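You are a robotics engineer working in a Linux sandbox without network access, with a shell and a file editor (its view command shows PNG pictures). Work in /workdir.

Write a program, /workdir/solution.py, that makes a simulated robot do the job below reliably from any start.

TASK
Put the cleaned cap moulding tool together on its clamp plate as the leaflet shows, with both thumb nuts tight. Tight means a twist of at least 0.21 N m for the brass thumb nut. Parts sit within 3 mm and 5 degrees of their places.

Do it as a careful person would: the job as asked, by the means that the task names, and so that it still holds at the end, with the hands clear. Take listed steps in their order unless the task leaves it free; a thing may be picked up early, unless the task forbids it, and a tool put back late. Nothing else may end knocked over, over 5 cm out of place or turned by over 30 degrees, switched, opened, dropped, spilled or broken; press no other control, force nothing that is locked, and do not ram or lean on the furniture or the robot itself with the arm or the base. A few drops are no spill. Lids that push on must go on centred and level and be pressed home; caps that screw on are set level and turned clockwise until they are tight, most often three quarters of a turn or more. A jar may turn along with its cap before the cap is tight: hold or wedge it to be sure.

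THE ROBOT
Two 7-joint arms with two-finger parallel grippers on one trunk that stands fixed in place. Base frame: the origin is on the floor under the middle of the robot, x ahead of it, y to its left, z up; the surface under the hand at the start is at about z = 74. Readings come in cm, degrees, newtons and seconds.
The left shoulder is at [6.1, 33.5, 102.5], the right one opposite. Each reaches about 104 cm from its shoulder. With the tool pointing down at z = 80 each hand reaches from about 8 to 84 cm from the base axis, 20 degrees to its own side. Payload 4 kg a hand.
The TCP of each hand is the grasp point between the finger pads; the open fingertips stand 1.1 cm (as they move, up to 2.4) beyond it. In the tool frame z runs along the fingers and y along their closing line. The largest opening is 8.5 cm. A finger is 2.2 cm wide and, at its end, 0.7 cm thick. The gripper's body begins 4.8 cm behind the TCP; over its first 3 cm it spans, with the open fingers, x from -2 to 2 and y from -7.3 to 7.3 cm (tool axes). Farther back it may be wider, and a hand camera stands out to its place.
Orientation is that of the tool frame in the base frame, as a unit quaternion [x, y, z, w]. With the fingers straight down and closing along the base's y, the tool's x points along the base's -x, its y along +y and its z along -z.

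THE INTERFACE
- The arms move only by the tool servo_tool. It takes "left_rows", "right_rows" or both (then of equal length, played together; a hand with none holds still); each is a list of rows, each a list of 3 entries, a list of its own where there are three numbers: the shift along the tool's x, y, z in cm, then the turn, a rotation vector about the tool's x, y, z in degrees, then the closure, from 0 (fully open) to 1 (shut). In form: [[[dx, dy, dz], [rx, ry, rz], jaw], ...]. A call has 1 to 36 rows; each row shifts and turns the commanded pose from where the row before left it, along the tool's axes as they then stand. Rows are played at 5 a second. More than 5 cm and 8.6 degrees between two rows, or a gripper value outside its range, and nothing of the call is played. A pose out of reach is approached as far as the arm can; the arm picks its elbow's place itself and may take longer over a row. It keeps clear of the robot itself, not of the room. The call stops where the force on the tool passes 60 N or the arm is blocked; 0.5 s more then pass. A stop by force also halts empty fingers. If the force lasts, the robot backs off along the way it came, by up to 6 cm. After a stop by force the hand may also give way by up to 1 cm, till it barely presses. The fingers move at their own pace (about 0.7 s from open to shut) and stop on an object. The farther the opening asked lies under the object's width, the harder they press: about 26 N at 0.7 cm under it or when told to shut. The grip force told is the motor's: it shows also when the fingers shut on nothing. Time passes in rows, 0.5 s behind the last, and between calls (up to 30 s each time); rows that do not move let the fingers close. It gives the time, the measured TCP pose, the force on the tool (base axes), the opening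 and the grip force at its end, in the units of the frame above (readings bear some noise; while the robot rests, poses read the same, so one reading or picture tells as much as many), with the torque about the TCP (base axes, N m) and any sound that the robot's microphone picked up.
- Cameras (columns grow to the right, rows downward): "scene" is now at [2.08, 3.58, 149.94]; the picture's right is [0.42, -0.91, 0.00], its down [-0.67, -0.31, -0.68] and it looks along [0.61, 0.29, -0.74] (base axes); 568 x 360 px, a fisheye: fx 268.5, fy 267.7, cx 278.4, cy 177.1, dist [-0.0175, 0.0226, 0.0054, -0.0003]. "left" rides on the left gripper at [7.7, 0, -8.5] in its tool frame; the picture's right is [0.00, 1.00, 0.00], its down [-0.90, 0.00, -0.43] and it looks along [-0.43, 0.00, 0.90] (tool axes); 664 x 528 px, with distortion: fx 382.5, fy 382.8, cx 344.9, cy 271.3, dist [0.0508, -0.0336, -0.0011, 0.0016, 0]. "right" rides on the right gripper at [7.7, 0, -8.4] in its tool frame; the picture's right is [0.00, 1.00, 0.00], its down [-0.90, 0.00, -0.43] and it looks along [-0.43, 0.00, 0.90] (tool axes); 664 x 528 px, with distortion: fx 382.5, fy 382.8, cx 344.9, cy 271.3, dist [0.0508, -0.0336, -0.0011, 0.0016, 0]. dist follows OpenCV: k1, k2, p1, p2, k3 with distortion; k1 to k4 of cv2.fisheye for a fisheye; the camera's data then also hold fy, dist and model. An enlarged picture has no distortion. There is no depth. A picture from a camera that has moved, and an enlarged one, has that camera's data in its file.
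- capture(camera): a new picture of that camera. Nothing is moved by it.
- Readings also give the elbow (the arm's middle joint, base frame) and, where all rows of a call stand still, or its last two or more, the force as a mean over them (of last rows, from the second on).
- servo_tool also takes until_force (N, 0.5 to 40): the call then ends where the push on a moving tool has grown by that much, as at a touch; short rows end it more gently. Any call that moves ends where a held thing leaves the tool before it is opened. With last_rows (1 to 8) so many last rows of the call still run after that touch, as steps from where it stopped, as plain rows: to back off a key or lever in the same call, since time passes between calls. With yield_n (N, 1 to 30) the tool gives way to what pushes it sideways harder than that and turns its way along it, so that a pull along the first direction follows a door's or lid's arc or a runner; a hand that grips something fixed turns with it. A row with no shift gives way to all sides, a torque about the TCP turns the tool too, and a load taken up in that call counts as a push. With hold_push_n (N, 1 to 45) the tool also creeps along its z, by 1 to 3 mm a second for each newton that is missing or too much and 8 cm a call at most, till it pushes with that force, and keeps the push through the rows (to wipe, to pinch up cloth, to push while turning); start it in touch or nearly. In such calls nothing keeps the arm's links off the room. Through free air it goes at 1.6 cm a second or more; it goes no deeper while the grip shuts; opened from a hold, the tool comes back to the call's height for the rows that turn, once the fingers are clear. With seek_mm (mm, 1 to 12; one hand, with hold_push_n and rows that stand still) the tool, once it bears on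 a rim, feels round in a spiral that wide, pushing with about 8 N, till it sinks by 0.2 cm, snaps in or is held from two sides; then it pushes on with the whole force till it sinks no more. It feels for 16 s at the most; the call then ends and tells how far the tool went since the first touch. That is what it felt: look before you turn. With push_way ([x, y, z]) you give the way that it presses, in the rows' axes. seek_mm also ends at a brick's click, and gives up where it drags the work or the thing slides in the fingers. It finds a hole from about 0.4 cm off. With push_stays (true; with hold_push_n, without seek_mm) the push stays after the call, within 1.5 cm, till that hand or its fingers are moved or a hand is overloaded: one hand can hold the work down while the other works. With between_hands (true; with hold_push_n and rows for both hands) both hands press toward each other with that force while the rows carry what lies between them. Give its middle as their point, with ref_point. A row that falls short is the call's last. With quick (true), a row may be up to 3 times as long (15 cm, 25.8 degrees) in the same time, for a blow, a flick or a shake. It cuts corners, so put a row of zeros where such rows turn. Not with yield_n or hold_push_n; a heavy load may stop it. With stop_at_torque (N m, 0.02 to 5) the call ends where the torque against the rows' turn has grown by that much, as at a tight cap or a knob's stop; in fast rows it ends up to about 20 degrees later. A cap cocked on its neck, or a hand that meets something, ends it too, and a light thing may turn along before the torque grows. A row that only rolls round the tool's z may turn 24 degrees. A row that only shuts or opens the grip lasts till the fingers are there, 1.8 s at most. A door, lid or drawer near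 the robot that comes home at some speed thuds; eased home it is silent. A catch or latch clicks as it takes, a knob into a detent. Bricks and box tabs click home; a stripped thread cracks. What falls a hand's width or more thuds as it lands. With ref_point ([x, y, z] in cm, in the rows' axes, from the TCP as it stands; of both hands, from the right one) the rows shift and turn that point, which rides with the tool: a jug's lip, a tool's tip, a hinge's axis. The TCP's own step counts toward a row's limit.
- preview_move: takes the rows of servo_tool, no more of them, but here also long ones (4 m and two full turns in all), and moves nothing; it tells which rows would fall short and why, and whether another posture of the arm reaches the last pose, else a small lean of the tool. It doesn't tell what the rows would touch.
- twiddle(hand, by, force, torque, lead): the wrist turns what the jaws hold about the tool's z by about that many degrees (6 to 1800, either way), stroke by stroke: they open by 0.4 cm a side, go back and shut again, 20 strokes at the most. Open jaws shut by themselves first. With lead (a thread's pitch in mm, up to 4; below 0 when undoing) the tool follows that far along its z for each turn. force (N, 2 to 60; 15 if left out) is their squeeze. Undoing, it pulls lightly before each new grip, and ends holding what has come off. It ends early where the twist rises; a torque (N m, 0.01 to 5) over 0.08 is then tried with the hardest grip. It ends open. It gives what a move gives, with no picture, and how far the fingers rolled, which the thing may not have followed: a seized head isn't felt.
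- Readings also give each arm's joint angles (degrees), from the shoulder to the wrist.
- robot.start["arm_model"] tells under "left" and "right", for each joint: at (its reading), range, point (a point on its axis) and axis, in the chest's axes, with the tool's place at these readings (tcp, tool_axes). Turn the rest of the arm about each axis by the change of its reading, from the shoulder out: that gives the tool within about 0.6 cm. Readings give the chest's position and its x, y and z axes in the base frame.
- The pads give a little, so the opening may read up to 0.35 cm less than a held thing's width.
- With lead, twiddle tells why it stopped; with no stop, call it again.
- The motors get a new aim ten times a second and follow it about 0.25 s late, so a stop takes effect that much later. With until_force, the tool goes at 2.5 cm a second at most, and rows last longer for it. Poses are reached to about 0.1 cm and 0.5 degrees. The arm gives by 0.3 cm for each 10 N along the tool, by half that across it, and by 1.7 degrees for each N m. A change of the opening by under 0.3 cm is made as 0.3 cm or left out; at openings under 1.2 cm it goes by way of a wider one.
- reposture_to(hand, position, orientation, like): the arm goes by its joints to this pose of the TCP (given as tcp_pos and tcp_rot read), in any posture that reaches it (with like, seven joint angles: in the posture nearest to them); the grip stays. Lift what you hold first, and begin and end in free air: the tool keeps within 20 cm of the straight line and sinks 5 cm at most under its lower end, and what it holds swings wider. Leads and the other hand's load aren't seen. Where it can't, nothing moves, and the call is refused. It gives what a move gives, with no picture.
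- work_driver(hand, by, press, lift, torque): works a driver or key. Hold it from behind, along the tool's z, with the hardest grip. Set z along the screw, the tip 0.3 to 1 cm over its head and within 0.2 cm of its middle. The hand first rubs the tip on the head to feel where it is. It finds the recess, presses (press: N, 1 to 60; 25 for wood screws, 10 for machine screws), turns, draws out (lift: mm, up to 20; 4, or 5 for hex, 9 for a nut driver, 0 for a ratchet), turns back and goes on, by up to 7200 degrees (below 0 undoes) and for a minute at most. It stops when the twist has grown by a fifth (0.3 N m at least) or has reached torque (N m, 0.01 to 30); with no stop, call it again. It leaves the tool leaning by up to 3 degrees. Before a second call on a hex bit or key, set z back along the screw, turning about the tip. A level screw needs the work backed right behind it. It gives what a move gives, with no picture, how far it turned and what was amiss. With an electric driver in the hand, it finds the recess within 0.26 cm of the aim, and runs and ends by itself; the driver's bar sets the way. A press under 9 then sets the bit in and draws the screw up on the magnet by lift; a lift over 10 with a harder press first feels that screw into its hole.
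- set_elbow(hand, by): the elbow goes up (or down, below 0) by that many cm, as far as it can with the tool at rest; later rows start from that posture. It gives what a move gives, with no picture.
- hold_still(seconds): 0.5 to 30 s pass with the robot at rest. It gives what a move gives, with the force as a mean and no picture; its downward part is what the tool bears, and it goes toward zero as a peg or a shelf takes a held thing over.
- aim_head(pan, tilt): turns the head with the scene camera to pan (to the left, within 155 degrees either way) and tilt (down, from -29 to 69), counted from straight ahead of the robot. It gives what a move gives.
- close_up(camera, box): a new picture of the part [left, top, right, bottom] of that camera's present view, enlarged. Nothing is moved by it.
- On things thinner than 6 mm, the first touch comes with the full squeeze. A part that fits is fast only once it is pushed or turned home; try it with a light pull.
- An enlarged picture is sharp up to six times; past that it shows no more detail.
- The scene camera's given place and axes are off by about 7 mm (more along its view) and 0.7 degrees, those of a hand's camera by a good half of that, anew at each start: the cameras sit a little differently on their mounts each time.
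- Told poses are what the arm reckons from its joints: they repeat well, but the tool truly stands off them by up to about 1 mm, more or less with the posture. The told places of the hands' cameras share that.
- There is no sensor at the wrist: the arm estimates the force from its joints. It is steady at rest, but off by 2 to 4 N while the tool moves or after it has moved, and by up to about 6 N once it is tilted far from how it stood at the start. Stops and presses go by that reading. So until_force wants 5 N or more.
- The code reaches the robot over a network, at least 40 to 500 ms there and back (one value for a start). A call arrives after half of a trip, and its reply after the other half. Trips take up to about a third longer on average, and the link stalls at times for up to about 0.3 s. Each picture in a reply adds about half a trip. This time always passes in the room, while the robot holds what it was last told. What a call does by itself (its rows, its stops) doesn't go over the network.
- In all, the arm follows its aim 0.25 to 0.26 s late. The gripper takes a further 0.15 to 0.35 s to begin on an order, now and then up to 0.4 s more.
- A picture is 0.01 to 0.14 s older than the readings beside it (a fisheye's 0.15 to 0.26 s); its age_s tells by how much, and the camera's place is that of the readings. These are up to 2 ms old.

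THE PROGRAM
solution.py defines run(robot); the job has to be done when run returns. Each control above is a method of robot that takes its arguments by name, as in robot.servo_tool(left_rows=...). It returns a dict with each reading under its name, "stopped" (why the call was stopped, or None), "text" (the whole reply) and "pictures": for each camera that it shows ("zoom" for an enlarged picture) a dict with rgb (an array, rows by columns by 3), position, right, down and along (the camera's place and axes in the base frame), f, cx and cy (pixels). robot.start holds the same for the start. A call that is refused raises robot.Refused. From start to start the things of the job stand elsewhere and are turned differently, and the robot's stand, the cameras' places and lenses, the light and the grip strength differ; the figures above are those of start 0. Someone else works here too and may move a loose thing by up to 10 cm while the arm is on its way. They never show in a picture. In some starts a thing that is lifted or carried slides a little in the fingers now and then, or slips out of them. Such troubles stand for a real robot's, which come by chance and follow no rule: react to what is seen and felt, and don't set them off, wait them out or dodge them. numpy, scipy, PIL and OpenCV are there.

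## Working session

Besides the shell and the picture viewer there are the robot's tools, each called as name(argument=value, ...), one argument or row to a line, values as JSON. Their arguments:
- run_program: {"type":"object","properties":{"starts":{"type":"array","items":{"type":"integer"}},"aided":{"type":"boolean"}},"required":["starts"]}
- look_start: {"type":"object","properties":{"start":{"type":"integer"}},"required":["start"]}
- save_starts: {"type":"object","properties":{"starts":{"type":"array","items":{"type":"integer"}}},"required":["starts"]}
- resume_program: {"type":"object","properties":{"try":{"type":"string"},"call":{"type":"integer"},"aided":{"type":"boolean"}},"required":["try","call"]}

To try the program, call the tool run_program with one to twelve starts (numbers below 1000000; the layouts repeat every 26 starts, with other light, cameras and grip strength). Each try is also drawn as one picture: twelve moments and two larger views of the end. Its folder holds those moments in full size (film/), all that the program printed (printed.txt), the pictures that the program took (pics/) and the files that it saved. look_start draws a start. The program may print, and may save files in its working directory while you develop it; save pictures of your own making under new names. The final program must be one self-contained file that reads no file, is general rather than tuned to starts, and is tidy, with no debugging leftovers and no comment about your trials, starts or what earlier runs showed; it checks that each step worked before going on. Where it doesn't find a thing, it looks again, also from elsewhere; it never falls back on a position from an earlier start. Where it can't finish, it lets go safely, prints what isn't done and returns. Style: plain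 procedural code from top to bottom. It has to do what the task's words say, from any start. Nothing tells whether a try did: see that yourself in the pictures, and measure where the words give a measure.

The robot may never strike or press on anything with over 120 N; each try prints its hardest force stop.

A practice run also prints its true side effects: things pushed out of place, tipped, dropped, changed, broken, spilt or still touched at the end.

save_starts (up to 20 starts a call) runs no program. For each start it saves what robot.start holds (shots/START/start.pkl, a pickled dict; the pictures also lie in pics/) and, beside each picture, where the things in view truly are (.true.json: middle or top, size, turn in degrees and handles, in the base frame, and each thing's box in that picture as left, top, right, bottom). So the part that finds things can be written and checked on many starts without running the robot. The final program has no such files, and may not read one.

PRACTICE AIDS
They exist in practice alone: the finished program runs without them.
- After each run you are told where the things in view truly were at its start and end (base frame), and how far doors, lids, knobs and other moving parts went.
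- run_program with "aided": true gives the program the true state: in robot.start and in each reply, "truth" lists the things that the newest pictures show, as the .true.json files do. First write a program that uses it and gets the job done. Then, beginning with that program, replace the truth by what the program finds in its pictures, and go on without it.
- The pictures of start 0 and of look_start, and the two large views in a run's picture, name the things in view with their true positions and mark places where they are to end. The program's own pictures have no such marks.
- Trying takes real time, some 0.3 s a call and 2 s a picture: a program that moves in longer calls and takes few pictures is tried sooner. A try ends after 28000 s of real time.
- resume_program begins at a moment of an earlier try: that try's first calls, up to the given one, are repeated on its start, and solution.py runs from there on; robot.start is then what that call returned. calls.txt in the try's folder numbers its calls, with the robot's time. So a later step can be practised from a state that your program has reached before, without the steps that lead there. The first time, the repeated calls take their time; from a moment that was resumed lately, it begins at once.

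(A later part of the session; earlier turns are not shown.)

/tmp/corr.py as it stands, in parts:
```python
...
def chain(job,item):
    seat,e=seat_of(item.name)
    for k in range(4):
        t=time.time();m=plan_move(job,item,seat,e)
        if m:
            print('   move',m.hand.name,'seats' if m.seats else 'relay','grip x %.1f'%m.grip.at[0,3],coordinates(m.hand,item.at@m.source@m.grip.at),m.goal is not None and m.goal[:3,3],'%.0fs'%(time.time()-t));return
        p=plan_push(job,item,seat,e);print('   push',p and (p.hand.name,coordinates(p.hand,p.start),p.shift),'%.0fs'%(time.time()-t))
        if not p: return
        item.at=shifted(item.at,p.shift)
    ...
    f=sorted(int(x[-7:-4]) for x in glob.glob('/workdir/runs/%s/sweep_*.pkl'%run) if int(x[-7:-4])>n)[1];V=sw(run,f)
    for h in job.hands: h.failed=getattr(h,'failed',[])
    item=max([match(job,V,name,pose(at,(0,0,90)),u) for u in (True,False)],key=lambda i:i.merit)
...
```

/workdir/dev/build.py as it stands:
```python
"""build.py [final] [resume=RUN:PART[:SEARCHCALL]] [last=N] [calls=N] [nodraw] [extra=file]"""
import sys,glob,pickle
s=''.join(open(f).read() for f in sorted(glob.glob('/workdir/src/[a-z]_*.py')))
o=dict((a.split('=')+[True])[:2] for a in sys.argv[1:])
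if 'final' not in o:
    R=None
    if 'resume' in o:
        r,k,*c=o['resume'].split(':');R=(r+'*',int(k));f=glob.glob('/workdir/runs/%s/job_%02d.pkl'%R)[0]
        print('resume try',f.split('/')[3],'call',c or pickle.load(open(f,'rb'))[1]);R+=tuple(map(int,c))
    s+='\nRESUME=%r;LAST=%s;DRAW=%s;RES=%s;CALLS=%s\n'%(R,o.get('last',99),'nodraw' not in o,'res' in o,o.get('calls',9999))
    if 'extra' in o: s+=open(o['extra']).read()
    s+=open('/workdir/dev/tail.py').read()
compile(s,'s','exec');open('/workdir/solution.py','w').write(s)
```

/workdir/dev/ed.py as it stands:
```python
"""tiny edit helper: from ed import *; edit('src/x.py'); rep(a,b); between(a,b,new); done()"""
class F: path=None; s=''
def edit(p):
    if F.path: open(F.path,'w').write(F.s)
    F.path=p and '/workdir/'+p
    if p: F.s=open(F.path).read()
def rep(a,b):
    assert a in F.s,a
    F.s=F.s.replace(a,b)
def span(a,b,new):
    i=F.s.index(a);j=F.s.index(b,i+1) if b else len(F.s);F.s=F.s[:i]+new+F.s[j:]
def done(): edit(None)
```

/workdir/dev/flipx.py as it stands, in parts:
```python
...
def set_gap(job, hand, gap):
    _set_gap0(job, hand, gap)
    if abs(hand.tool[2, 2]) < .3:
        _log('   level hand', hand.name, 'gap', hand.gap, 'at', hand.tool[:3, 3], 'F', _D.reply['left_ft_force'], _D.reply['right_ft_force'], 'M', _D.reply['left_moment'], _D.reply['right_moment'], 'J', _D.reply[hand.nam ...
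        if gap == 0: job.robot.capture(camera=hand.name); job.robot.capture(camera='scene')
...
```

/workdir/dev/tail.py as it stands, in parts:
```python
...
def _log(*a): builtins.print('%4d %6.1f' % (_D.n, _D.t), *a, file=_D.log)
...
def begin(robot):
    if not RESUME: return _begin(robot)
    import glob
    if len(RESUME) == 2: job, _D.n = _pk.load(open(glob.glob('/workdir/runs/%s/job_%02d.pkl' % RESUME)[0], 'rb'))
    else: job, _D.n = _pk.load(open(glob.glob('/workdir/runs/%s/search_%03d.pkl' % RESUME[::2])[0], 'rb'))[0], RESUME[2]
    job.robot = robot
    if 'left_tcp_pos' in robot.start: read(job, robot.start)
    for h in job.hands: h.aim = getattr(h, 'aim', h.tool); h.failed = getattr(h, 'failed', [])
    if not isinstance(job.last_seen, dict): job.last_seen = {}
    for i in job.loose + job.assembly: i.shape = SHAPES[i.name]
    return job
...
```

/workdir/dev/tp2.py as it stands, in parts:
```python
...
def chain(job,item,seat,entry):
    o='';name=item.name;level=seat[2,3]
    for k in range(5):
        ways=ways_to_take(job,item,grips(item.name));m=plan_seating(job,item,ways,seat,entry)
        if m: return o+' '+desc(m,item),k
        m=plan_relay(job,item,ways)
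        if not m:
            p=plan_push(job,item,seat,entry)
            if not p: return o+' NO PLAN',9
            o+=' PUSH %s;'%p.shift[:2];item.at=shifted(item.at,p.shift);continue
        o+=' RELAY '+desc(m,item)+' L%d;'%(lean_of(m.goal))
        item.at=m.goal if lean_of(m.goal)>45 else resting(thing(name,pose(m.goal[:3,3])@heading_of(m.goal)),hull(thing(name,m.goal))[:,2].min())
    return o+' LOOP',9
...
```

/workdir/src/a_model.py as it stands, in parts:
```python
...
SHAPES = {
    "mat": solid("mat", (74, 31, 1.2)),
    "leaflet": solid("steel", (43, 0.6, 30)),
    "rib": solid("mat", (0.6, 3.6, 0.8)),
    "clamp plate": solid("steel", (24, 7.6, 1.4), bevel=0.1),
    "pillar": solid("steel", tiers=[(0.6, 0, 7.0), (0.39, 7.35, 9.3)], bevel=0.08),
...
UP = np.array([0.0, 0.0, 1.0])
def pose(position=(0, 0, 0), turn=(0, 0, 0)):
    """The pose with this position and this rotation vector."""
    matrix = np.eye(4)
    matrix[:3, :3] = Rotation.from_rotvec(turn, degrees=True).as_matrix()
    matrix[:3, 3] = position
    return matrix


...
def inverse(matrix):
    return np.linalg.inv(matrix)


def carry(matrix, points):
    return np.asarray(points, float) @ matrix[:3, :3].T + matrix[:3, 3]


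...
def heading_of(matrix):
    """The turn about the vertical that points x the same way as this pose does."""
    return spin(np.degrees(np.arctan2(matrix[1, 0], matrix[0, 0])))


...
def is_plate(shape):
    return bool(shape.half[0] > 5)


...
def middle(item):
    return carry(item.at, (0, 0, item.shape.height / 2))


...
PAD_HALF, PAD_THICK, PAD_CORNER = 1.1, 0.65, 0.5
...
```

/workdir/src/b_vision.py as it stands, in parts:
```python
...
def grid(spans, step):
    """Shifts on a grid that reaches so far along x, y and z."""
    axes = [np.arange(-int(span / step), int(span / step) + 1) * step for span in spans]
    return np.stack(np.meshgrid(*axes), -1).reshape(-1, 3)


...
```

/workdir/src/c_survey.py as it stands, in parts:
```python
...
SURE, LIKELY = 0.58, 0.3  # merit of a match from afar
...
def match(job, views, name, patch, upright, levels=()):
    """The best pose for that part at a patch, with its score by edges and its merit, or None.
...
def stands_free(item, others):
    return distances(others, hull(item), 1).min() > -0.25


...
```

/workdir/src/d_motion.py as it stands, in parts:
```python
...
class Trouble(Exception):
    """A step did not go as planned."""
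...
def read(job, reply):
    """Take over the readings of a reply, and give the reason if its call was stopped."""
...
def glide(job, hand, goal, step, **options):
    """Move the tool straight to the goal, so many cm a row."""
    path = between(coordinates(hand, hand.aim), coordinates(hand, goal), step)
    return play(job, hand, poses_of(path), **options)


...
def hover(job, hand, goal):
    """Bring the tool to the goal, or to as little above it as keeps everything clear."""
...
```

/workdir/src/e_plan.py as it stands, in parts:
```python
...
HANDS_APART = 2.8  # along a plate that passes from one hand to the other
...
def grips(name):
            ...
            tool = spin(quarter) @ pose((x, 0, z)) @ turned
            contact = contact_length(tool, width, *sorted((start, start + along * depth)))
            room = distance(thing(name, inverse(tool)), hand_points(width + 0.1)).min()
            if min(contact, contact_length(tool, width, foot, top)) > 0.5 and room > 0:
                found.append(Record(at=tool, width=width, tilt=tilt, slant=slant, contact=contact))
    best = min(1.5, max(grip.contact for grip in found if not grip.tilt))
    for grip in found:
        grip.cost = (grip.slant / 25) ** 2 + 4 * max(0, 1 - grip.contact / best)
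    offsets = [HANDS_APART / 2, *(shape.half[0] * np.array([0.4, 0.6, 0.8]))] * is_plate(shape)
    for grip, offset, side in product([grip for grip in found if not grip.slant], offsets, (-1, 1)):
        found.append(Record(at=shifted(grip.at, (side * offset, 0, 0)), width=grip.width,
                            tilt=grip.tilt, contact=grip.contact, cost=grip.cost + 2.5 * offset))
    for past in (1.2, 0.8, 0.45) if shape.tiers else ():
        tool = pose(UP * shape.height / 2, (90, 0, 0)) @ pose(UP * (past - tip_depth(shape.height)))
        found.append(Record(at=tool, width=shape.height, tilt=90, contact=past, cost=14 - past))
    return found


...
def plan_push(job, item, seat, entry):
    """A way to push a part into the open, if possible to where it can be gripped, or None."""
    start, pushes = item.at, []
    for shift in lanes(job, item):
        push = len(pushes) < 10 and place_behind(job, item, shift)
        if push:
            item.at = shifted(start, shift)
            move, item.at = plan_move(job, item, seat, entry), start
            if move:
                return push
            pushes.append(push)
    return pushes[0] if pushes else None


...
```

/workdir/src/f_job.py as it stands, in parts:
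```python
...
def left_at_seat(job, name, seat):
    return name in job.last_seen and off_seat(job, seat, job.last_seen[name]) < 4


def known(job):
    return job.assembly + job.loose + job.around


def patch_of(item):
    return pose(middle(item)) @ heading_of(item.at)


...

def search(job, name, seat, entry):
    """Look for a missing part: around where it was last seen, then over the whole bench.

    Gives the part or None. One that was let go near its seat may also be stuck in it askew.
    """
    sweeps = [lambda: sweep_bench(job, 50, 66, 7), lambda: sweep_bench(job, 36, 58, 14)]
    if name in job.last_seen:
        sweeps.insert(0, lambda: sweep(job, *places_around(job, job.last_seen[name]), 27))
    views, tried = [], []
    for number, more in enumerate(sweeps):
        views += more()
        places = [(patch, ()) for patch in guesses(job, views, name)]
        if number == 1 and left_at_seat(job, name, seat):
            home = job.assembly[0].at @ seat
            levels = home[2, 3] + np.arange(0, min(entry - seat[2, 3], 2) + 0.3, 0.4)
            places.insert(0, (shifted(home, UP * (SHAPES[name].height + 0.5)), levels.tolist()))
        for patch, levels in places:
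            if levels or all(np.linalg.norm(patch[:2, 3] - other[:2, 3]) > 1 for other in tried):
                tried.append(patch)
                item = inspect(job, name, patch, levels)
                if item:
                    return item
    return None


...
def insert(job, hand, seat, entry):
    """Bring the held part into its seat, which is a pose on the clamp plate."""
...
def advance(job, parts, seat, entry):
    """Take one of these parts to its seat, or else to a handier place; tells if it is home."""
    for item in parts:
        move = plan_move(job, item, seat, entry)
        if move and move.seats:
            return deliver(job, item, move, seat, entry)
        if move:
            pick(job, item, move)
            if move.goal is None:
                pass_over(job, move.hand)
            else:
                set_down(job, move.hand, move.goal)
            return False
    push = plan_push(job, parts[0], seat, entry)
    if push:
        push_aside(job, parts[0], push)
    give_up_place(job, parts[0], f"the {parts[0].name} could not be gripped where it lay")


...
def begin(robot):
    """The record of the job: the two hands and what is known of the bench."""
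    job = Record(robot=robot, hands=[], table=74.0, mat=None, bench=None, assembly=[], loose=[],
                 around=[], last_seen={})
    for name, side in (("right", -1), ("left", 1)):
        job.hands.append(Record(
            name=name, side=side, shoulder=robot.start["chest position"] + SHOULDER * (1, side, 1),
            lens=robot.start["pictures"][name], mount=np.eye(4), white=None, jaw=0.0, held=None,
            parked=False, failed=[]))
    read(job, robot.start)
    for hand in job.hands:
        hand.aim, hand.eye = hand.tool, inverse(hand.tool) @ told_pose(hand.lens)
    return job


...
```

View /tmp/a.png

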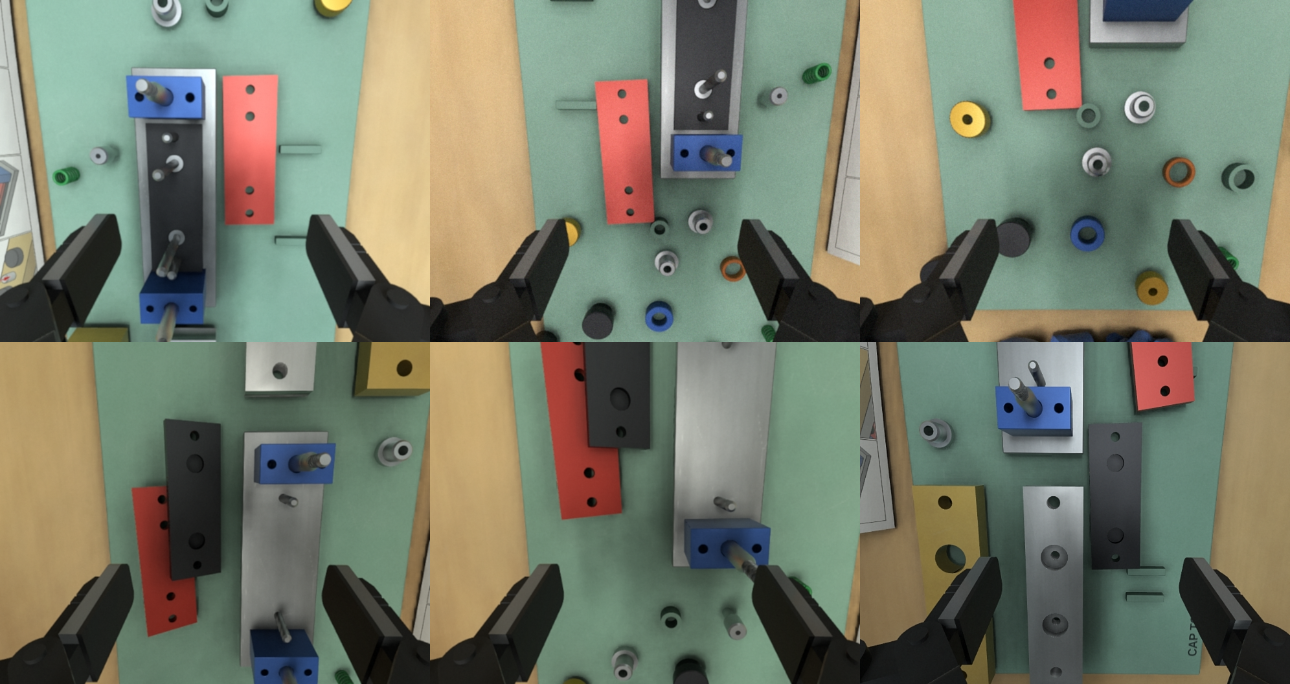

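```bash
cd /workdir; python - <<'E'
import sys;sys.path.insert(0,'dev')
from ed import *
edit('src/e_plan.py')
rep('''    """A way to push a part into the open, if possible to where it can be gripped, or None."""
''','''    """A way to push a part to where it can be gripped, else far from the tight spots, or None."""
''')
rep('''    return pushes[0] if pushes else None
''','''    return max(pushes, default=None, key=lambda push: np.linalg.norm(
        middle(item) + push.shift - job.tight_spots, axis=1).min())
''')
edit('src/f_job.py')
rep('''    push = plan_push(job, parts[0], seat, entry)
''','''    job.tight_spots.append(middle(parts[0]))
    push = plan_push(job, parts[0], seat, entry)
''')
rep('around=[], last_seen={})','around=[], last_seen={}, tight_spots=[])')
rep('''def search(job, name, seat, entry):''','''def guesses_on_top(job, views, name):
    """Patches and levels where a missing part matches on the top plate, if that is its colour."""
    shape, plate = SHAPES[name], [item for item in job.assembly if is_plate(item.shape)][-1]
    if plate.shape.tint != shape.tint or name not in job.last_seen:
        return []
    levels = [plate.at[2, 3] + plate.shape.height]
    spots = carry(plate.at, grid((*plate.shape.half, 0), 2) + UP * plate.shape.height)
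    fits = [match(job, views, name, pose(spot + UP * shape.height / 2), upright, levels)
            for spot, upright in product(spots, (True, False))
            if np.linalg.norm((spot - job.last_seen[name])[:2]) < 7]
    fits = [item for item in fits if item and item.merit > LIKELY and stands_free(item, known(job))]
    return [(patch_of(item), levels) for item in sorted(fits, key=lambda item: -item.merit)[:2]]


def search(job, name, seat, entry):''')
rep('''        if number == 1 and left_at_seat(job, name, seat):
''','''        if number == 1:
            places = guesses_on_top(job, views, name) + places
        if number == 1 and left_at_seat(job, name, seat):
''')
done()
s=open('dev/tail.py').read()
s=s.replace("    if not isinstance(job.last_seen","    job.tight_spots = []\n    if not isinstance(job.last_seen")
open('dev/tail.py','w').write(s)
s=open('/tmp/corr.py').read()
s=s.replace("        p=plan_push","        job.tight_spots.append(middle(item));p=plan_push").replace("    for h in job.hands: h.failed","    job.tight_spots=[]\n    for h in job.hands: h.failed")
open('/tmp/corr.py','w').write(s)
s=open('dev/tp2.py').read()
s=s.replace("            p=plan_push","            job.tight_spots.append(middle(item));p=plan_push").replace("    o='';name","    job.tight_spots=[];o='';name")
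open('dev/tp2.py','w').write(s)
E
OMP_NUM_THREADS=1 python /tmp/corr.py; grep "== part\|SEARCH" runs/023_start16/log.txt runs/018_start9/log.txt | cut -c1-120 | sed -n 8,50p
```

```text
retainer plate [57.14 -1.3  75.59] lean 0 0.99 clamp [64.21  2.99 75.2 ]
   push ('right', array([  57.34,  -10.5 ,   78.15, -178.75,   -0.  ,    0.  ]), array([-0.31, 14.  ,  0.  ])) 10s
   push ('left', array([56.63, 21.9 , 78.15, 91.25, -0.  ,  0.  ]), array([ 0.13, -6.  ,  0.  ])) 11s
   push ('left', array([56.76, 15.9 , 77.9 , 91.25, -0.  ,  0.  ]), array([ 0.07, -3.  ,  0.  ])) 11s
   push ('right', array([  57.23,   -5.5 ,   77.9 , -178.75,   -0.  ,    0.  ]), array([-0.22, 10.  ,  0.  ])) 11s
retainer plate [57.   -6.77 75.58] lean 0 0.97 clamp [64.21  2.99 75.2 ]
   move right relay grip x 4.3 [ 57.21 -11.09  77.38 -87.19  -0.    -0.  ] [40.21  0.99 73.9 ] 2s
ejector plate [55.88 -1.46 76.61] lean 24 0.85 clamp [64.2  -6.94 75.16]
   push ('right', array([  56.77,  -10.67,   78.65, -179.82,  -20.  ,    0.  ]), array([-0.02,  6.  ,  0.  ])) 30s
   push ('right', array([  56.75,   -4.67,   78.65, -179.82,  -20.  ,    0.  ]), array([-0.01,  3.  ,  0.  ])) 5s
   move left relay grip x -1.4 [56.62  6.15 78.35 90.18  0.36 23.93] [40.2  -0.94 73.91] 1s
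ejector plate [56.45  4.11 76.49] lean 20 0.85 clamp [64.2  -6.94 75.16]
   push ('right', array([ 56.43,  -5.09,  78.86, -90.12,  -0.  ,   0.  ]), array([ 0.03, 14.  ,  0.  ])) 20s
   push ('right', array([ 56.46,   8.91,  78.61, -90.12,  -0.  ,   0.  ]), array([ 0.03, 14.  ,  0.  ])) 5s
   move left seats grip x -0.0 [56.98 32.06 77.76 93.37  9.33 20.49] [64.2  -6.94 77.06] 1s
ejector plate [57.22  9.49 75.68] lean 0 0.87 clamp [64.2  -6.94 75.16]
   move left relay grip x -2.9 [57.32  6.61 77.38 91.95 -0.    0.  ] [40.2  -0.94 73.91] 2s
runs/023_start16/log.txt: 142  286.6 == part 8 return spring 6.0 cpu 38
runs/023_start16/log.txt: 157  319.4 == part 9 core plate 0.0 cpu 42
runs/023_start16/log.txt: 171  349.7 == part 10 core insert -3.6 cpu 46
runs/023_start16/log.txt: 186  384.4 == part 11 core insert 3.6 cpu 53
runs/023_start16/log.txt: 200  414.7 == part 12 stripper ring -3.6 cpu 61
runs/023_start16/log.txt: 214  442.8 == part 13 stripper ring 3.6 cpu 66
runs/023_start16/log.txt: 228  469.8 == part 14 cavity plate 0.0 cpu 72
runs/023_start16/log.txt: 243  504.2 == part 15 sprue bush 0.0 cpu 76
runs/023_start16/log.txt: 258  539.4 == part 16 cavity insert -3.6 cpu 84
runs/023_start16/log.txt: 273  570.4 == part 17 cavity insert 3.6 cpu 90
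runs/023_start16/log.txt: 287  597.0 == part 18 locating ring 0.0 cpu 95
runs/023_start16/log.txt: 301  626.0 == part 19 thumb nut -9.0 cpu 102
runs/023_start16/log.txt: 436 1159.6 == part 20 thumb nut 9.0 cpu 127
runs/018_start9/log.txt:  36   43.5 == part 1 riser block -9.0 cpu 19
runs/018_start9/log.txt:  52   95.8 == part 2 riser block 9.0 cpu 22
runs/018_start9/log.txt:  68  132.8 == part 3 ejector plate 0.0 cpu 26
runs/018_start9/log.txt:  85  179.8 == part 4 ejector pin -3.6 cpu 30
runs/018_start9/log.txt:  99  207.1 SEARCH ejector pin [64.03 -0.49 84.12]
runs/018_start9/log.txt: 134  282.6 == part 5 ejector pin 3.6 cpu 67
runs/018_start9/log.txt: 134  282.6 SEARCH ejector pin [74.6   0.03 74.62]
runs/018_start9/log.txt: 155  351.4 SEARCH ejector pin [74.51  0.13 75.8 ]
runs/018_start9/log.txt: 181  416.8 SEARCH ejector pin [71.43  1.37 79.87]
runs/018_start9/log.txt: 209  504.8 SEARCH ejector pin [42.16  0.96 74.61]
runs/018_start9/log.txt: 231  559.8 SEARCH ejector pin [42.27  1.16 74.44]
runs/018_start9/log.txt: 276  669.1 == part 6 retainer plate 0.0 cpu 251
runs/018_start9/log.txt: 290  696.3 == part 7 return spring -6.0 cpu 254
runs/018_start9/log.txt: 302  722.3 == part 8 return spring 6.0 cpu 259
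runs/018_start9/log.txt: 314  748.9 == part 9 core plate 0.0 cpu 265
runs/018_start9/log.txt: 322  766.1 SEARCH core plate [55.15  3.01 88.05]
runs/018_start9/log.txt: 354  823.4 == part 10 core insert -3.6 cpu 284
runs/018_start9/log.txt: 366  848.2 == part 11 core insert 3.6 cpu 290
runs/018_start9/log.txt: 381  880.7 == part 12 stripper ring -3.6 cpu 296
runs/018_start9/log.txt: 389  898.8 SEARCH stripper ring [ 52.68 -30.13  75.58]
runs/018_start9/log.txt: 418  944.4 == part 13 stripper ring 3.6 cpu 312
runs/018_start9/log.txt: 426  960.3 SEARCH stripper ring [ 69.34 -25.24  78.45]
runs/018_start9/log.txt: 458 1010.6 == part 14 cavity plate 0.0 cpu 326
runs/018_start9/log.txt: 473 1042.8 == part 15 sprue bush 0.0 cpu 329
runs/018_start9/log.txt: 482 1061.6 SEARCH sprue bush [ 63.1  -12.93  82.68]
runs/018_start9/log.txt: 514 1114.5 == part 16 cavity insert -3.6 cpu 346
runs/018_start9/log.txt: 528 1141.2 == part 17 cavity insert 3.6 cpu 350
runs/018_start9/log.txt: 542 1169.7 SEARCH cavity insert [64.09  6.62 88.06]
runs/018_start9/log.txt: 646 1390.5 SEARCH cavity insert [64.09  6.62 88.06]
runs/018_start9/log.txt: 759 1621.5 SEARCH cavity insert [64.09  6.62 88.06]
```

```bash
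cd /workdir; python - <<'E'
import sys;sys.path.insert(0,'dev')
from ed import *
edit('src/e_plan.py')
rep('''    offsets = [HANDS_APART / 2, *(shape.half[0] * np.array([0.4, 0.6, 0.8]))] * is_plate(shape)
''','''    offsets = np.arange(HANDS_APART / 2, shape.half[0] - PAD_HALF, 0.75) if is_plate(shape) else ()
''')
done()
E
(OMP_NUM_THREADS=1 python /tmp/flipoff.py "[0,4]" > /tmp/o1.txt 2>&1; OMP_NUM_THREADS=1 python dev/tp.py "[0,5]" 0.9 >> /tmp/o1.txt 2>&1) & OMP_NUM_THREADS=1 python /tmp/corr.py; wait; cut -c1-220 /tmp/o1.txt
```

```text
retainer plate [57.14 -1.3  75.59] lean 0 0.99 clamp [64.21  2.99 75.2 ]
   push ('right', array([  57.34,  -10.5 ,   78.15, -178.75,   -0.  ,    0.  ]), array([-0.31, 14.  ,  0.  ])) 16s
   move left relay grip x 3.6 [56.75 16.35 77.39 91.25 -0.   -0.  ] [40.21  0.99 73.9 ] 3s
retainer plate [57.   -6.77 75.58] lean 0 0.97 clamp [64.21  2.99 75.2 ]
   move right relay grip x 4.4 [ 57.21 -11.17  77.38 -87.19  -0.    -0.  ] [40.21  0.99 73.9 ] 2s
ejector plate [55.88 -1.46 76.61] lean 24 0.85 clamp [64.2  -6.94 75.16]
   push ('right', array([  56.77,  -10.67,   78.65, -179.82,  -20.  ,    0.  ]), array([-0.02,  6.  ,  0.  ])) 36s
   push ('right', array([  56.75,   -4.67,   78.65, -179.82,  -20.  ,    0.  ]), array([-0.01,  3.  ,  0.  ])) 5s
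   move left relay grip x -1.4 [56.62  6.15 78.35 90.18  0.36 23.93] [40.2  -0.94 73.91] 2s
ejector plate [56.45  4.11 76.49] lean 20 0.85 clamp [64.2  -6.94 75.16]
   move left relay grip x 2.1 [57.11  6.25 78.27 89.88 -0.05 20.2 ] [40.2  -0.94 73.91] 2s
ejector plate [57.22  9.49 75.68] lean 0 0.87 clamp [64.2  -6.94 75.16]
   move left relay grip x -2.9 [57.32  6.59 77.38 91.95 -0.    0.  ] [40.2  -0.94 73.91] 2s
0 ejector plate left strain 0.22 0.36 ends 97.9 taker [  45.2   -2.9   97.9 -180.    -0.   -90. ] rest (array([40.2, -0.9, 73.9]), 0, np.float64(0.34)) 74 3s
0 core plate left strain 0.36 0.35 ends 97.9 taker [  45.2   -2.6   97.9 -180.    -0.   -90. ] rest (array([40.2, -0.9, 73.9]), 0, np.float64(0.43)) 47 3s
4 ejector plate left strain 0.00 0.36 ends 97.9 taker [  45.2   -2.9   97.9 -180.    -0.   -90. ] rest (array([45.2,  1. , 73.9]), 0, np.float64(0.26)) 28 2s
4 core plate left strain 0.73 0.35 ends 97.9 taker [  45.2   -2.6   97.9 -180.    -0.   -90. ] rest (array([45.2,  1. , 73.9]), 0, np.float64(0.26)) 23 3s
start 0
  return spring   4.2s [73.5 -5.9 76.2]  l c2.3(g0.6 k1.6) y149 t20>y90 t20
  core insert     5.2s [ 69.3 -12.3  76.2]  r c1.1(g0.5 k1.2) y-89 t10>y-134 t10
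  stripper ring   3.1s [ 65.2 -26.1  75.6]  r c2.2(g1.4 k0.9) y-60 t0>y-89 t0
  stripper ring   1.8s [ 77.6 -23.9  75.6]  r c2.9(g1.9 k0.8) y-165 t10>y-119 t10
  cavity insert   1.4s [ 82.4 -33.6  75. ]  r c2.0(g1.2 k1.2) y-150 t20>y-89 t20
  cavity insert   1.9s [ 55.7 -18.2  76.2]  l c1.1(g0.5 k1.3) y120 t10>y90 t10
  locating ring   3.7s [ 60.4 -25.2  75.7]  r c1.9(g1.7 k0.9) y-89 t10>y-89 t10
  thumb nut       2.8s [ 44.6 -31.3  74.7]  r c1.5(g0.0 k1.5) y-180 t0>y-89 t0
  total 49s
start 5
  ejector plate   1.5s [53.7 18.5 76.4]  r c1.0(g0.4 k1.3) y-90 t10>y-90 t10
  return spring   4.6s [ 74.2 -16.   76.2]  r c2.0(g0.0 k2.0) y-89 t0>y-90 t0
  core plate      1.6s [63.2 18.5 76.7]  l c1.0(g0.3 k1.4) y89 t10>y89 t10
  core insert     5.6s [73.6 -6.1 76.2]  r c1.2(g0.5 k1.2) y-149 t10>y-90 t10
  stripper ring   2.1s [ 43.6 -42.4  74.4]  r c2.8(g1.9 k0.8) y-164 t-10>y-90 t-10
  stripper ring   3.5s [ 65.6 -32.   75.6]  r c2.0(g1.4 k0.9) y-74 t0>y-90 t0
  cavity insert   1.0s [ 73.8 -49.9  74.9]  r c1.1(g0.5 k1.3) y-74 t-10>y-90 t-10
  locating ring   2.7s [ 60.4 -35.3  75.7]  r c1.3(g1.3 k1.0) y-90 t0>y-90 t0
  thumb nut       1.8s [ 52.8 -34.3  75.9]  r c1.0(g0.0 k1.5) y-89 t0>y-90 t0
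  total 43s
```

```bash
cd /workdir; cat > dev/dropx.py <<'E'

# dev test: let parts fall in awkward places
_dropped = set(); _line_up0 = line_up
def line_up(job, hand, seat, clear):
    item = hand.held; C = job.assembly[0].at; front = -np.sign(C[0, 1])
    where = {'retainer plate': (1.0, front * 6.9, 1.9), 'core plate': (-1.0, front * 7.0, 1.9), 'core insert': (0.3, 0.6, 8.5)}
    if item.name in where and item.name not in _dropped:
        _dropped.add(item.name)
        goal = C @ pose(where[item.name]) @ heading_of(seat) @ inverse(hand.hold)
        hover(job, hand, goal); glide(job, hand, goal, 0.3, until_force=6)
        _log('DROP', item.name, middle(item))
        job.last_seen[item.name], hand.held = middle(item), None
        set_gap(job, hand, hand.width + 0.6)
        raise Trouble('dropped on purpose')
    return _line_up0(job, hand, seat, clear)
E
python dev/build.py resume=023_start16:3 last=10 calls=380 extra=dev/dropx.py
```

```text
resume try 023_start16 call 68
```

resume_program(
  try="023_start16",
  call=68,
  aided=true,
)

```text
start 16: the program ran to its end; ended at 666 s after 254 calls; force stops 0; side effects: none; picture: runs/028_start16/film.png
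truly, at the start (base frame, cm): ejector plate middle [53.7, 28.5, 76.5], turned -90.0 degrees; retainer plate middle [52.2, 3.0, 76.4], turned -90.0 degrees; core plate middle [63.2, 28.5, 76.8], turned -90.0 degrees; cavity plate middle [73.0, 28.5, 77.0], turned -90.0 degrees; riser block middle [50.8, 15.6, 77.2], turned -44.0 degrees; ejector pin middle [74.0, -19.9, 78.4], turned -90.0 degrees; return spring middle [76.3, 11.2, 76.3], turned -24.0 degrees; core insert middle [70.8, -7.0, 76.2], turned 74.0 degrees; stripper ring middle [67.2, -25.3, 75.6], turned -90.0 degrees; cavity insert middle [60.4, -19.9, 76.2], turned -90.0 degrees; riser block middle [54.6, -11.4, 77.2], turned 142.0 degrees; ejector pin middle [74.0, -30.7, 78.4], turned -90.0 degrees; return spring middle [71.4, -24.5, 76.3], turned 37.0 degrees; core insert middle [67.2, -19.9, 76.2], turned -90.0 degrees; stripper ring middle [65.7, -33.3, 75.6], turned 168.0 degrees; cavity insert middle [58.8, -31.6, 76.2], turned 151.0 degrees
truly, at the end (base frame, cm): ejector plate middle [64.2, 3.0, 77.1], turned -90.0 degrees; retainer plate middle [64.2, 3.0, 78.0], turned -90.0 degrees; core plate middle [64.2, 3.0, 81.4], turned -90.0 degrees; cavity plate middle [73.0, 28.5, 77.0], turned -90.0 degrees; riser block middle [64.2, 12.0, 78.6], turned -90.0 degrees; core insert middle [64.3, -0.6, 82.5], turned 73.0 degrees; cavity insert middle [60.4, -19.9, 76.2], turned -90.0 degrees; riser block middle [64.2, -6.0, 78.6], turned 90.0 degrees; ejector pin middle [64.2, -0.6, 80.4], turned -58.0 degrees; core insert middle [63.5, 3.4, 83.2], turned -90.0 degrees; stripper ring middle [65.7, -33.3, 75.6], turned 168.0 degrees; cavity insert middle [58.8, -31.6, 76.2], turned 151.0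 degrees; locating ring middle [55.3, -24.9, 75.7], turned 89.0 degrees; brass thumb nut middle [60.8, -26.1, 75.9], turned -86.0 degrees; brass thumb nut middle [48.1, -30.5, 75.9], turned 95.0 degrees; blue t-shirt middle [59.3, -47.1, 78.6], its own corners (two of the hem, then the upper outer ends) [[63.6, -37.3, 74.2], [61.8, -40.5, 74.1], [55.4, -37.4, 77.1], [56.8, -37.5, 74.4]], the middle of its top edge [57.2, -52.9, 81.9], 12% lying open
Trying again: dropped on purpose.
Trying again: dropped on purpose.
Trying again: dropped on purpose.
The tool is assembled and both thumb nuts are tight.
```

```bash
cd /workdir; cut -c1-210 runs/028_start16/log.txt | grep -v "fit measure_assembly\|fit measure_held\|fit height" | sed -n '18,200p'
```

```text
  97  200.8   release ejector pin in frame [-3.94  0.03  1.82] F [1.8, -0.7, 1.3] gap 0.81
 100  204.0   SEAT ejector pin 0.04242512602040449
 100  204.0 == part 5 ejector pin 3.6 cpu 6
 100  204.0 PICK ejector pin [ 74.01 -19.78  78.38] lean 0 right cost 0.3 k2.1 t10 [-120.   10.] -> [  64.2    6.6   84.  -119.9   10.    -0. ]
 103  209.6   fit locate           ejector pin    q0.69 d(tool) [ 0.03 -0.01 -0.01] r [0.01 0.12 0.  ] px/cm 77
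 106  215.3   gap 0.81 w 0.8 hold err [ 0.06  0.   -0.03] elbow [42.81, -32.89, 123.01] J [1.0, 61.1, -17.2, 50.5, 8.1, 63.2, 48.1]
 108  218.9   hold moved [-0.06  0.04  0.01] [-0.06  0.25 -0.02]
 111  225.7     servo_tool {'until_force': 8} STOP stopped in row 7 (right hand): the force on the tool changed by as much as was asked; the  | F [2.1, -2.6, 2.7] M [0.11, 0.17, 0.14] z [64.25, 6.66, 83.91] gap
 111  225.7   release ejector pin in frame [ 3.59 -0.02  1.82] F [2.1, -2.6, 2.7] gap 0.81
 114  229.1   SEAT ejector pin 0.0010424628874403652
 114  229.1 == part 6 retainer plate 0.0 cpu 10
 114  229.1 PICK retainer plate [52.2   3.11 76.42] lean 0 left cost 0.8 k1.2 t0 [90.1 -0. ] -> [64.2  3.1 79.8 90.1 -0.   0. ]
 118  239.9   fit locate           retainer plate q0.91 d(tool) [ 0.02  0.   -0.04] r [-0.   -0.03 -0.07] px/cm 31
 121  245.5   gap 4.99 w 5 hold err [-0.01  0.   -0.01] elbow [36.7, 21.5, 128.9] J [21.5, 51.5, -20.4, 82.6, 21.0, 49.8, 41.5]
 123  249.9     servo_tool {'until_force': 6} STOP stopped in row 6 (left hand): the force on the tool changed by as much as was asked; the c | F [0.1, -0.4, 1.2] M [0.09, 0.12, 0.08] z [57.37, 4.04, 80.24] gap
 123  249.9 DROP retainer plate [57.37  4.05 78.95]
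 124  251.2 PRINT Trying again: dropped on purpose.
 124  251.2 SEARCH retainer plate [57.37  4.05 78.95]
 142  283.7   INSPECT [57.39  4.21 77.73] (array([57.48,  4.14, 77.39]), 14, 0.74, 0.74)
 142  283.7   found [(array([57.48,  4.14, 77.39]), 14, 0.74)]
 142  283.7 PICK retainer plate [57.48  4.14 77.39] lean 14 right cost 2.7 k1.1 t20 [-89.5   6.4] -> [ 64.2   2.8  80.  -89.9  20.   -0. ]
 146  302.1   fit locate           retainer plate q0.64 d(tool) [ 0.03  0.03 -0.06] r [ 1.22 -0.5   0.95] px/cm 22
 149  307.9   gap 4.99 w 5 hold err [ 0.08  0.   -0.03] elbow [38.5, -18.9, 125.2] J [24.4, 57.6, -19.8, 65.3, 14.6, 55.9, 46.7]
 151  310.1   hold moved [ 0.06 -0.02 -0.03] [-0.   -0.28 -0.1 ]
 152  312.8   stand-off 0.5
 154  321.0   release retainer plate in frame [-0.02  0.06  2.81] F [1.5, -1.7, 4.0] gap 4.99
 157  324.2   SEAT retainer plate 0.01530854595414155
 157  324.2 == part 7 return spring -6.0 cpu 40
 157  324.2 PICK return spring [ 71.42 -24.38  76.19] lean 0 right cost 1.0 k1.5 t0 [-90.   0.] -> [ 64.2  -2.9  81.5 -90.    0.   -0. ]
 160  331.6   fit locate           return spring  q0.70 d(tool) [ 0.04 -0.01  0.  ] r [-0.01 -0.03  0.  ] px/cm 98
 163  336.9   gap 1.57 w 1.49 hold err [ 0.03  0.   -0.11] elbow [43.8, -33.18, 121.0] J [0.6, 64.2, -19.0, 50.7, 18.6, 67.6, 73.5]
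 165  340.4   hold moved [0. 0. 0.] [0. 0. 0.]
 168  348.3   release return spring in frame [-6.01  0.02  3.17] F [-0.7, -1.4, 7.3] gap 1.57
 171  351.9   SEAT return spring -0.0077778057614494855
 171  351.9 == part 8 return spring 6.0 cpu 43
 171  351.9 PICK return spring [76.3  11.35 76.2 ] lean 0 left cost 2.1 k1.4 t10 [149.9  10. ] -> [64.1  9.  81.6 90.4 10.   0. ]
 175  364.9   fit locate           return spring  q0.49 d(tool) [ 0.03 -0.01  0.  ] r [-0.03 -0.01 -0.01] px/cm 105
 178  370.0   gap 1.57 w 1.49 hold err [-0.    0.   -0.03] elbow [43.79, 24.88, 119.01] J [13.0, 67.0, -9.4, 42.7, 6.8, 61.0, 11.2]
 180  372.9   hold moved [0. 0. 0.] [0. 0. 0.]
 183  380.9   release return spring in frame [ 6.02 -0.04  3.15] F [-1.5, 2.3, 2.7] gap 1.57
 186  384.7   SEAT return spring 0.01325641191358784
 186  384.7 == part 9 core plate 0.0 cpu 47
 186  384.7 PICK core plate [63.15 28.61 76.83] lean 0 left cost 0.1 k1.6 t0 [90.1  0. ] -> [64.2  3.2 82.7 90.2 -0.   0. ]
 189  391.3   fit locate           core plate     q0.85 d(tool) [ 0.02  0.03 -0.03] r [ 0.   -0.01 -0.05] px/cm 22
 192  397.0   gap 5.6 w 5.6 hold err [-0.05  0.   -0.04] elbow [39.29, 37.42, 127.79] J [-6.5, 53.3, -20.7, 77.4, 21.2, 52.7, 70.6]
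 194  404.0     servo_tool {'until_force': 6} STOP stopped in row 11 (left hand): the force on the tool changed by as much as was asked; the  | F [-0.1, 0.5, -3.2] M [-0.02, 0.09, -0.07] z [57.22, 2.09, 80.57] 
 194  404.0 DROP core plate [57.23  2.14 79.34]
 195  405.3 PRINT Trying again: dropped on purpose.
 195  405.3 SEARCH core plate [57.23  2.14 79.34]
 213  426.4   INSPECT [52.54  2.26 76.78] (array([52.54,  2.27, 76.78]), 0, 0.86, 0.95)
 213  426.4   found [(array([52.54,  2.27, 76.78]), 0, 0.95)]
 213  426.4 PICK core plate [52.54  2.27 76.78] lean 0 left cost 0.6 k1.6 t0 [62.6  0. ] -> [64.2  3.2 82.7 90.2 -0.   0. ]
 216  444.2   fit locate           core plate     q0.87 d(tool) [ 0.04 -0.01 -0.07] r [ 0.   -0.09 -0.07] px/cm 22
 219  450.3   gap 5.6 w 5.6 hold err [-0.01  0.    0.58] elbow [37.69, 22.91, 128.3] J [18.7, 52.6, -27.0, 80.7, 27.2, 52.5, 64.3]
 221  453.1   hold moved [ 0.08 -0.02 -0.04] [-0.07  0.45  0.39]
 224  464.9     servo_tool {'until_force': 8} STOP stopped in row 31 (left hand): the force on the tool changed by as much as was asked; the  | F [-1.9, 0.4, -3.2] M [0.0, -0.21, 0.23] z [64.26, 3.22, 83.32] ga
 224  464.9   release core plate in frame [ 0.01 -0.1   5.46] F [-1.9, 0.4, -3.2] gap 5.6
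 227  468.1   SEAT core plate 0.0008240081085091333
 227  468.1 == part 10 core insert -3.6 cpu 71
 227  468.1 PICK core insert [ 67.21 -19.79  76.21] lean 0 right cost 0.8 k1.3 t0 [-90.  -0.] -> [ 64.2  -0.5  84.8 -89.9   0.   -0. ]
 231  480.3   fit locate           core insert    q0.79 d(tool) [-0.02  0.01 -0.02] r [-0.01  0.02 -0.  ] px/cm 88
 231  480.3   fit locate           core insert    q0.28 d(tool) [ 0. -0. -0.] r [-0.01  0.    0.  ] px/cm 89
 234  485.5   gap 1.8 w 1.8 hold err [0. 0. 0.] elbow [41.81, -30.68, 124.51] J [4.6, 58.8, -16.9, 62.4, 16.6, 61.1, 68.6]
 236  490.4 DROP core insert [63.49  3.44 84.77]
 237  491.6 PRINT Trying again: dropped on purpose.
 240  495.4   SEAT core insert None
 242  499.9   SEAT core insert None
 242  499.9 SEARCH core insert [63.49  3.44 84.77]
 261  528.7   INSPECT [55.07 -1.2  76.18] None
 306  618.6   INSPECT [63.46  3.55 83.26] (array([63.45,  3.57, 83.3 ]), 0, 0.86, 0.94)
 306  618.6   found [(array([63.45,  3.57, 83.3 ]), 0, 0.94)]
 306  618.6 PICK core insert [70.83 -6.87 76.23] lean 0 right cost 1.6 k1.2 t-10 [-30. -10.] -> [ 64.3  -0.5  84.9 -30.  -10.    0. ]
 310  641.6   fit locate           core insert    q0.67 d(tool) [ 0.04 -0.01 -0.01] r [-0.02 -0.    0.  ] px/cm 98
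 310  641.6   fit locate           core insert    q0.12 d(tool) [-0.   -0.02  0.01] r [ 0.01  0.01 -0.  ] px/cm 101
 313  647.3   gap 1.77 w 1.8 hold err [0.   0.   0.01] elbow [42.92, -22.49, 119.8] J [16.7, 66.1, -25.7, 48.5, 35.2, 66.0, 109.5]
 315  650.8   hold moved [-0.08 -0.04 -0.02] [-0.1  -0.04  0.03]
 318  658.3   release core insert in frame [-3.65 -0.09  6.31] F [-0.2, -0.6, 3.9] gap 1.77
 321  661.5   SEAT core insert 0.004753195027177526
 321  661.5 PRINT The tool is assembled and both thumb nuts are tight.
 322  666.3 end cpu 174
```

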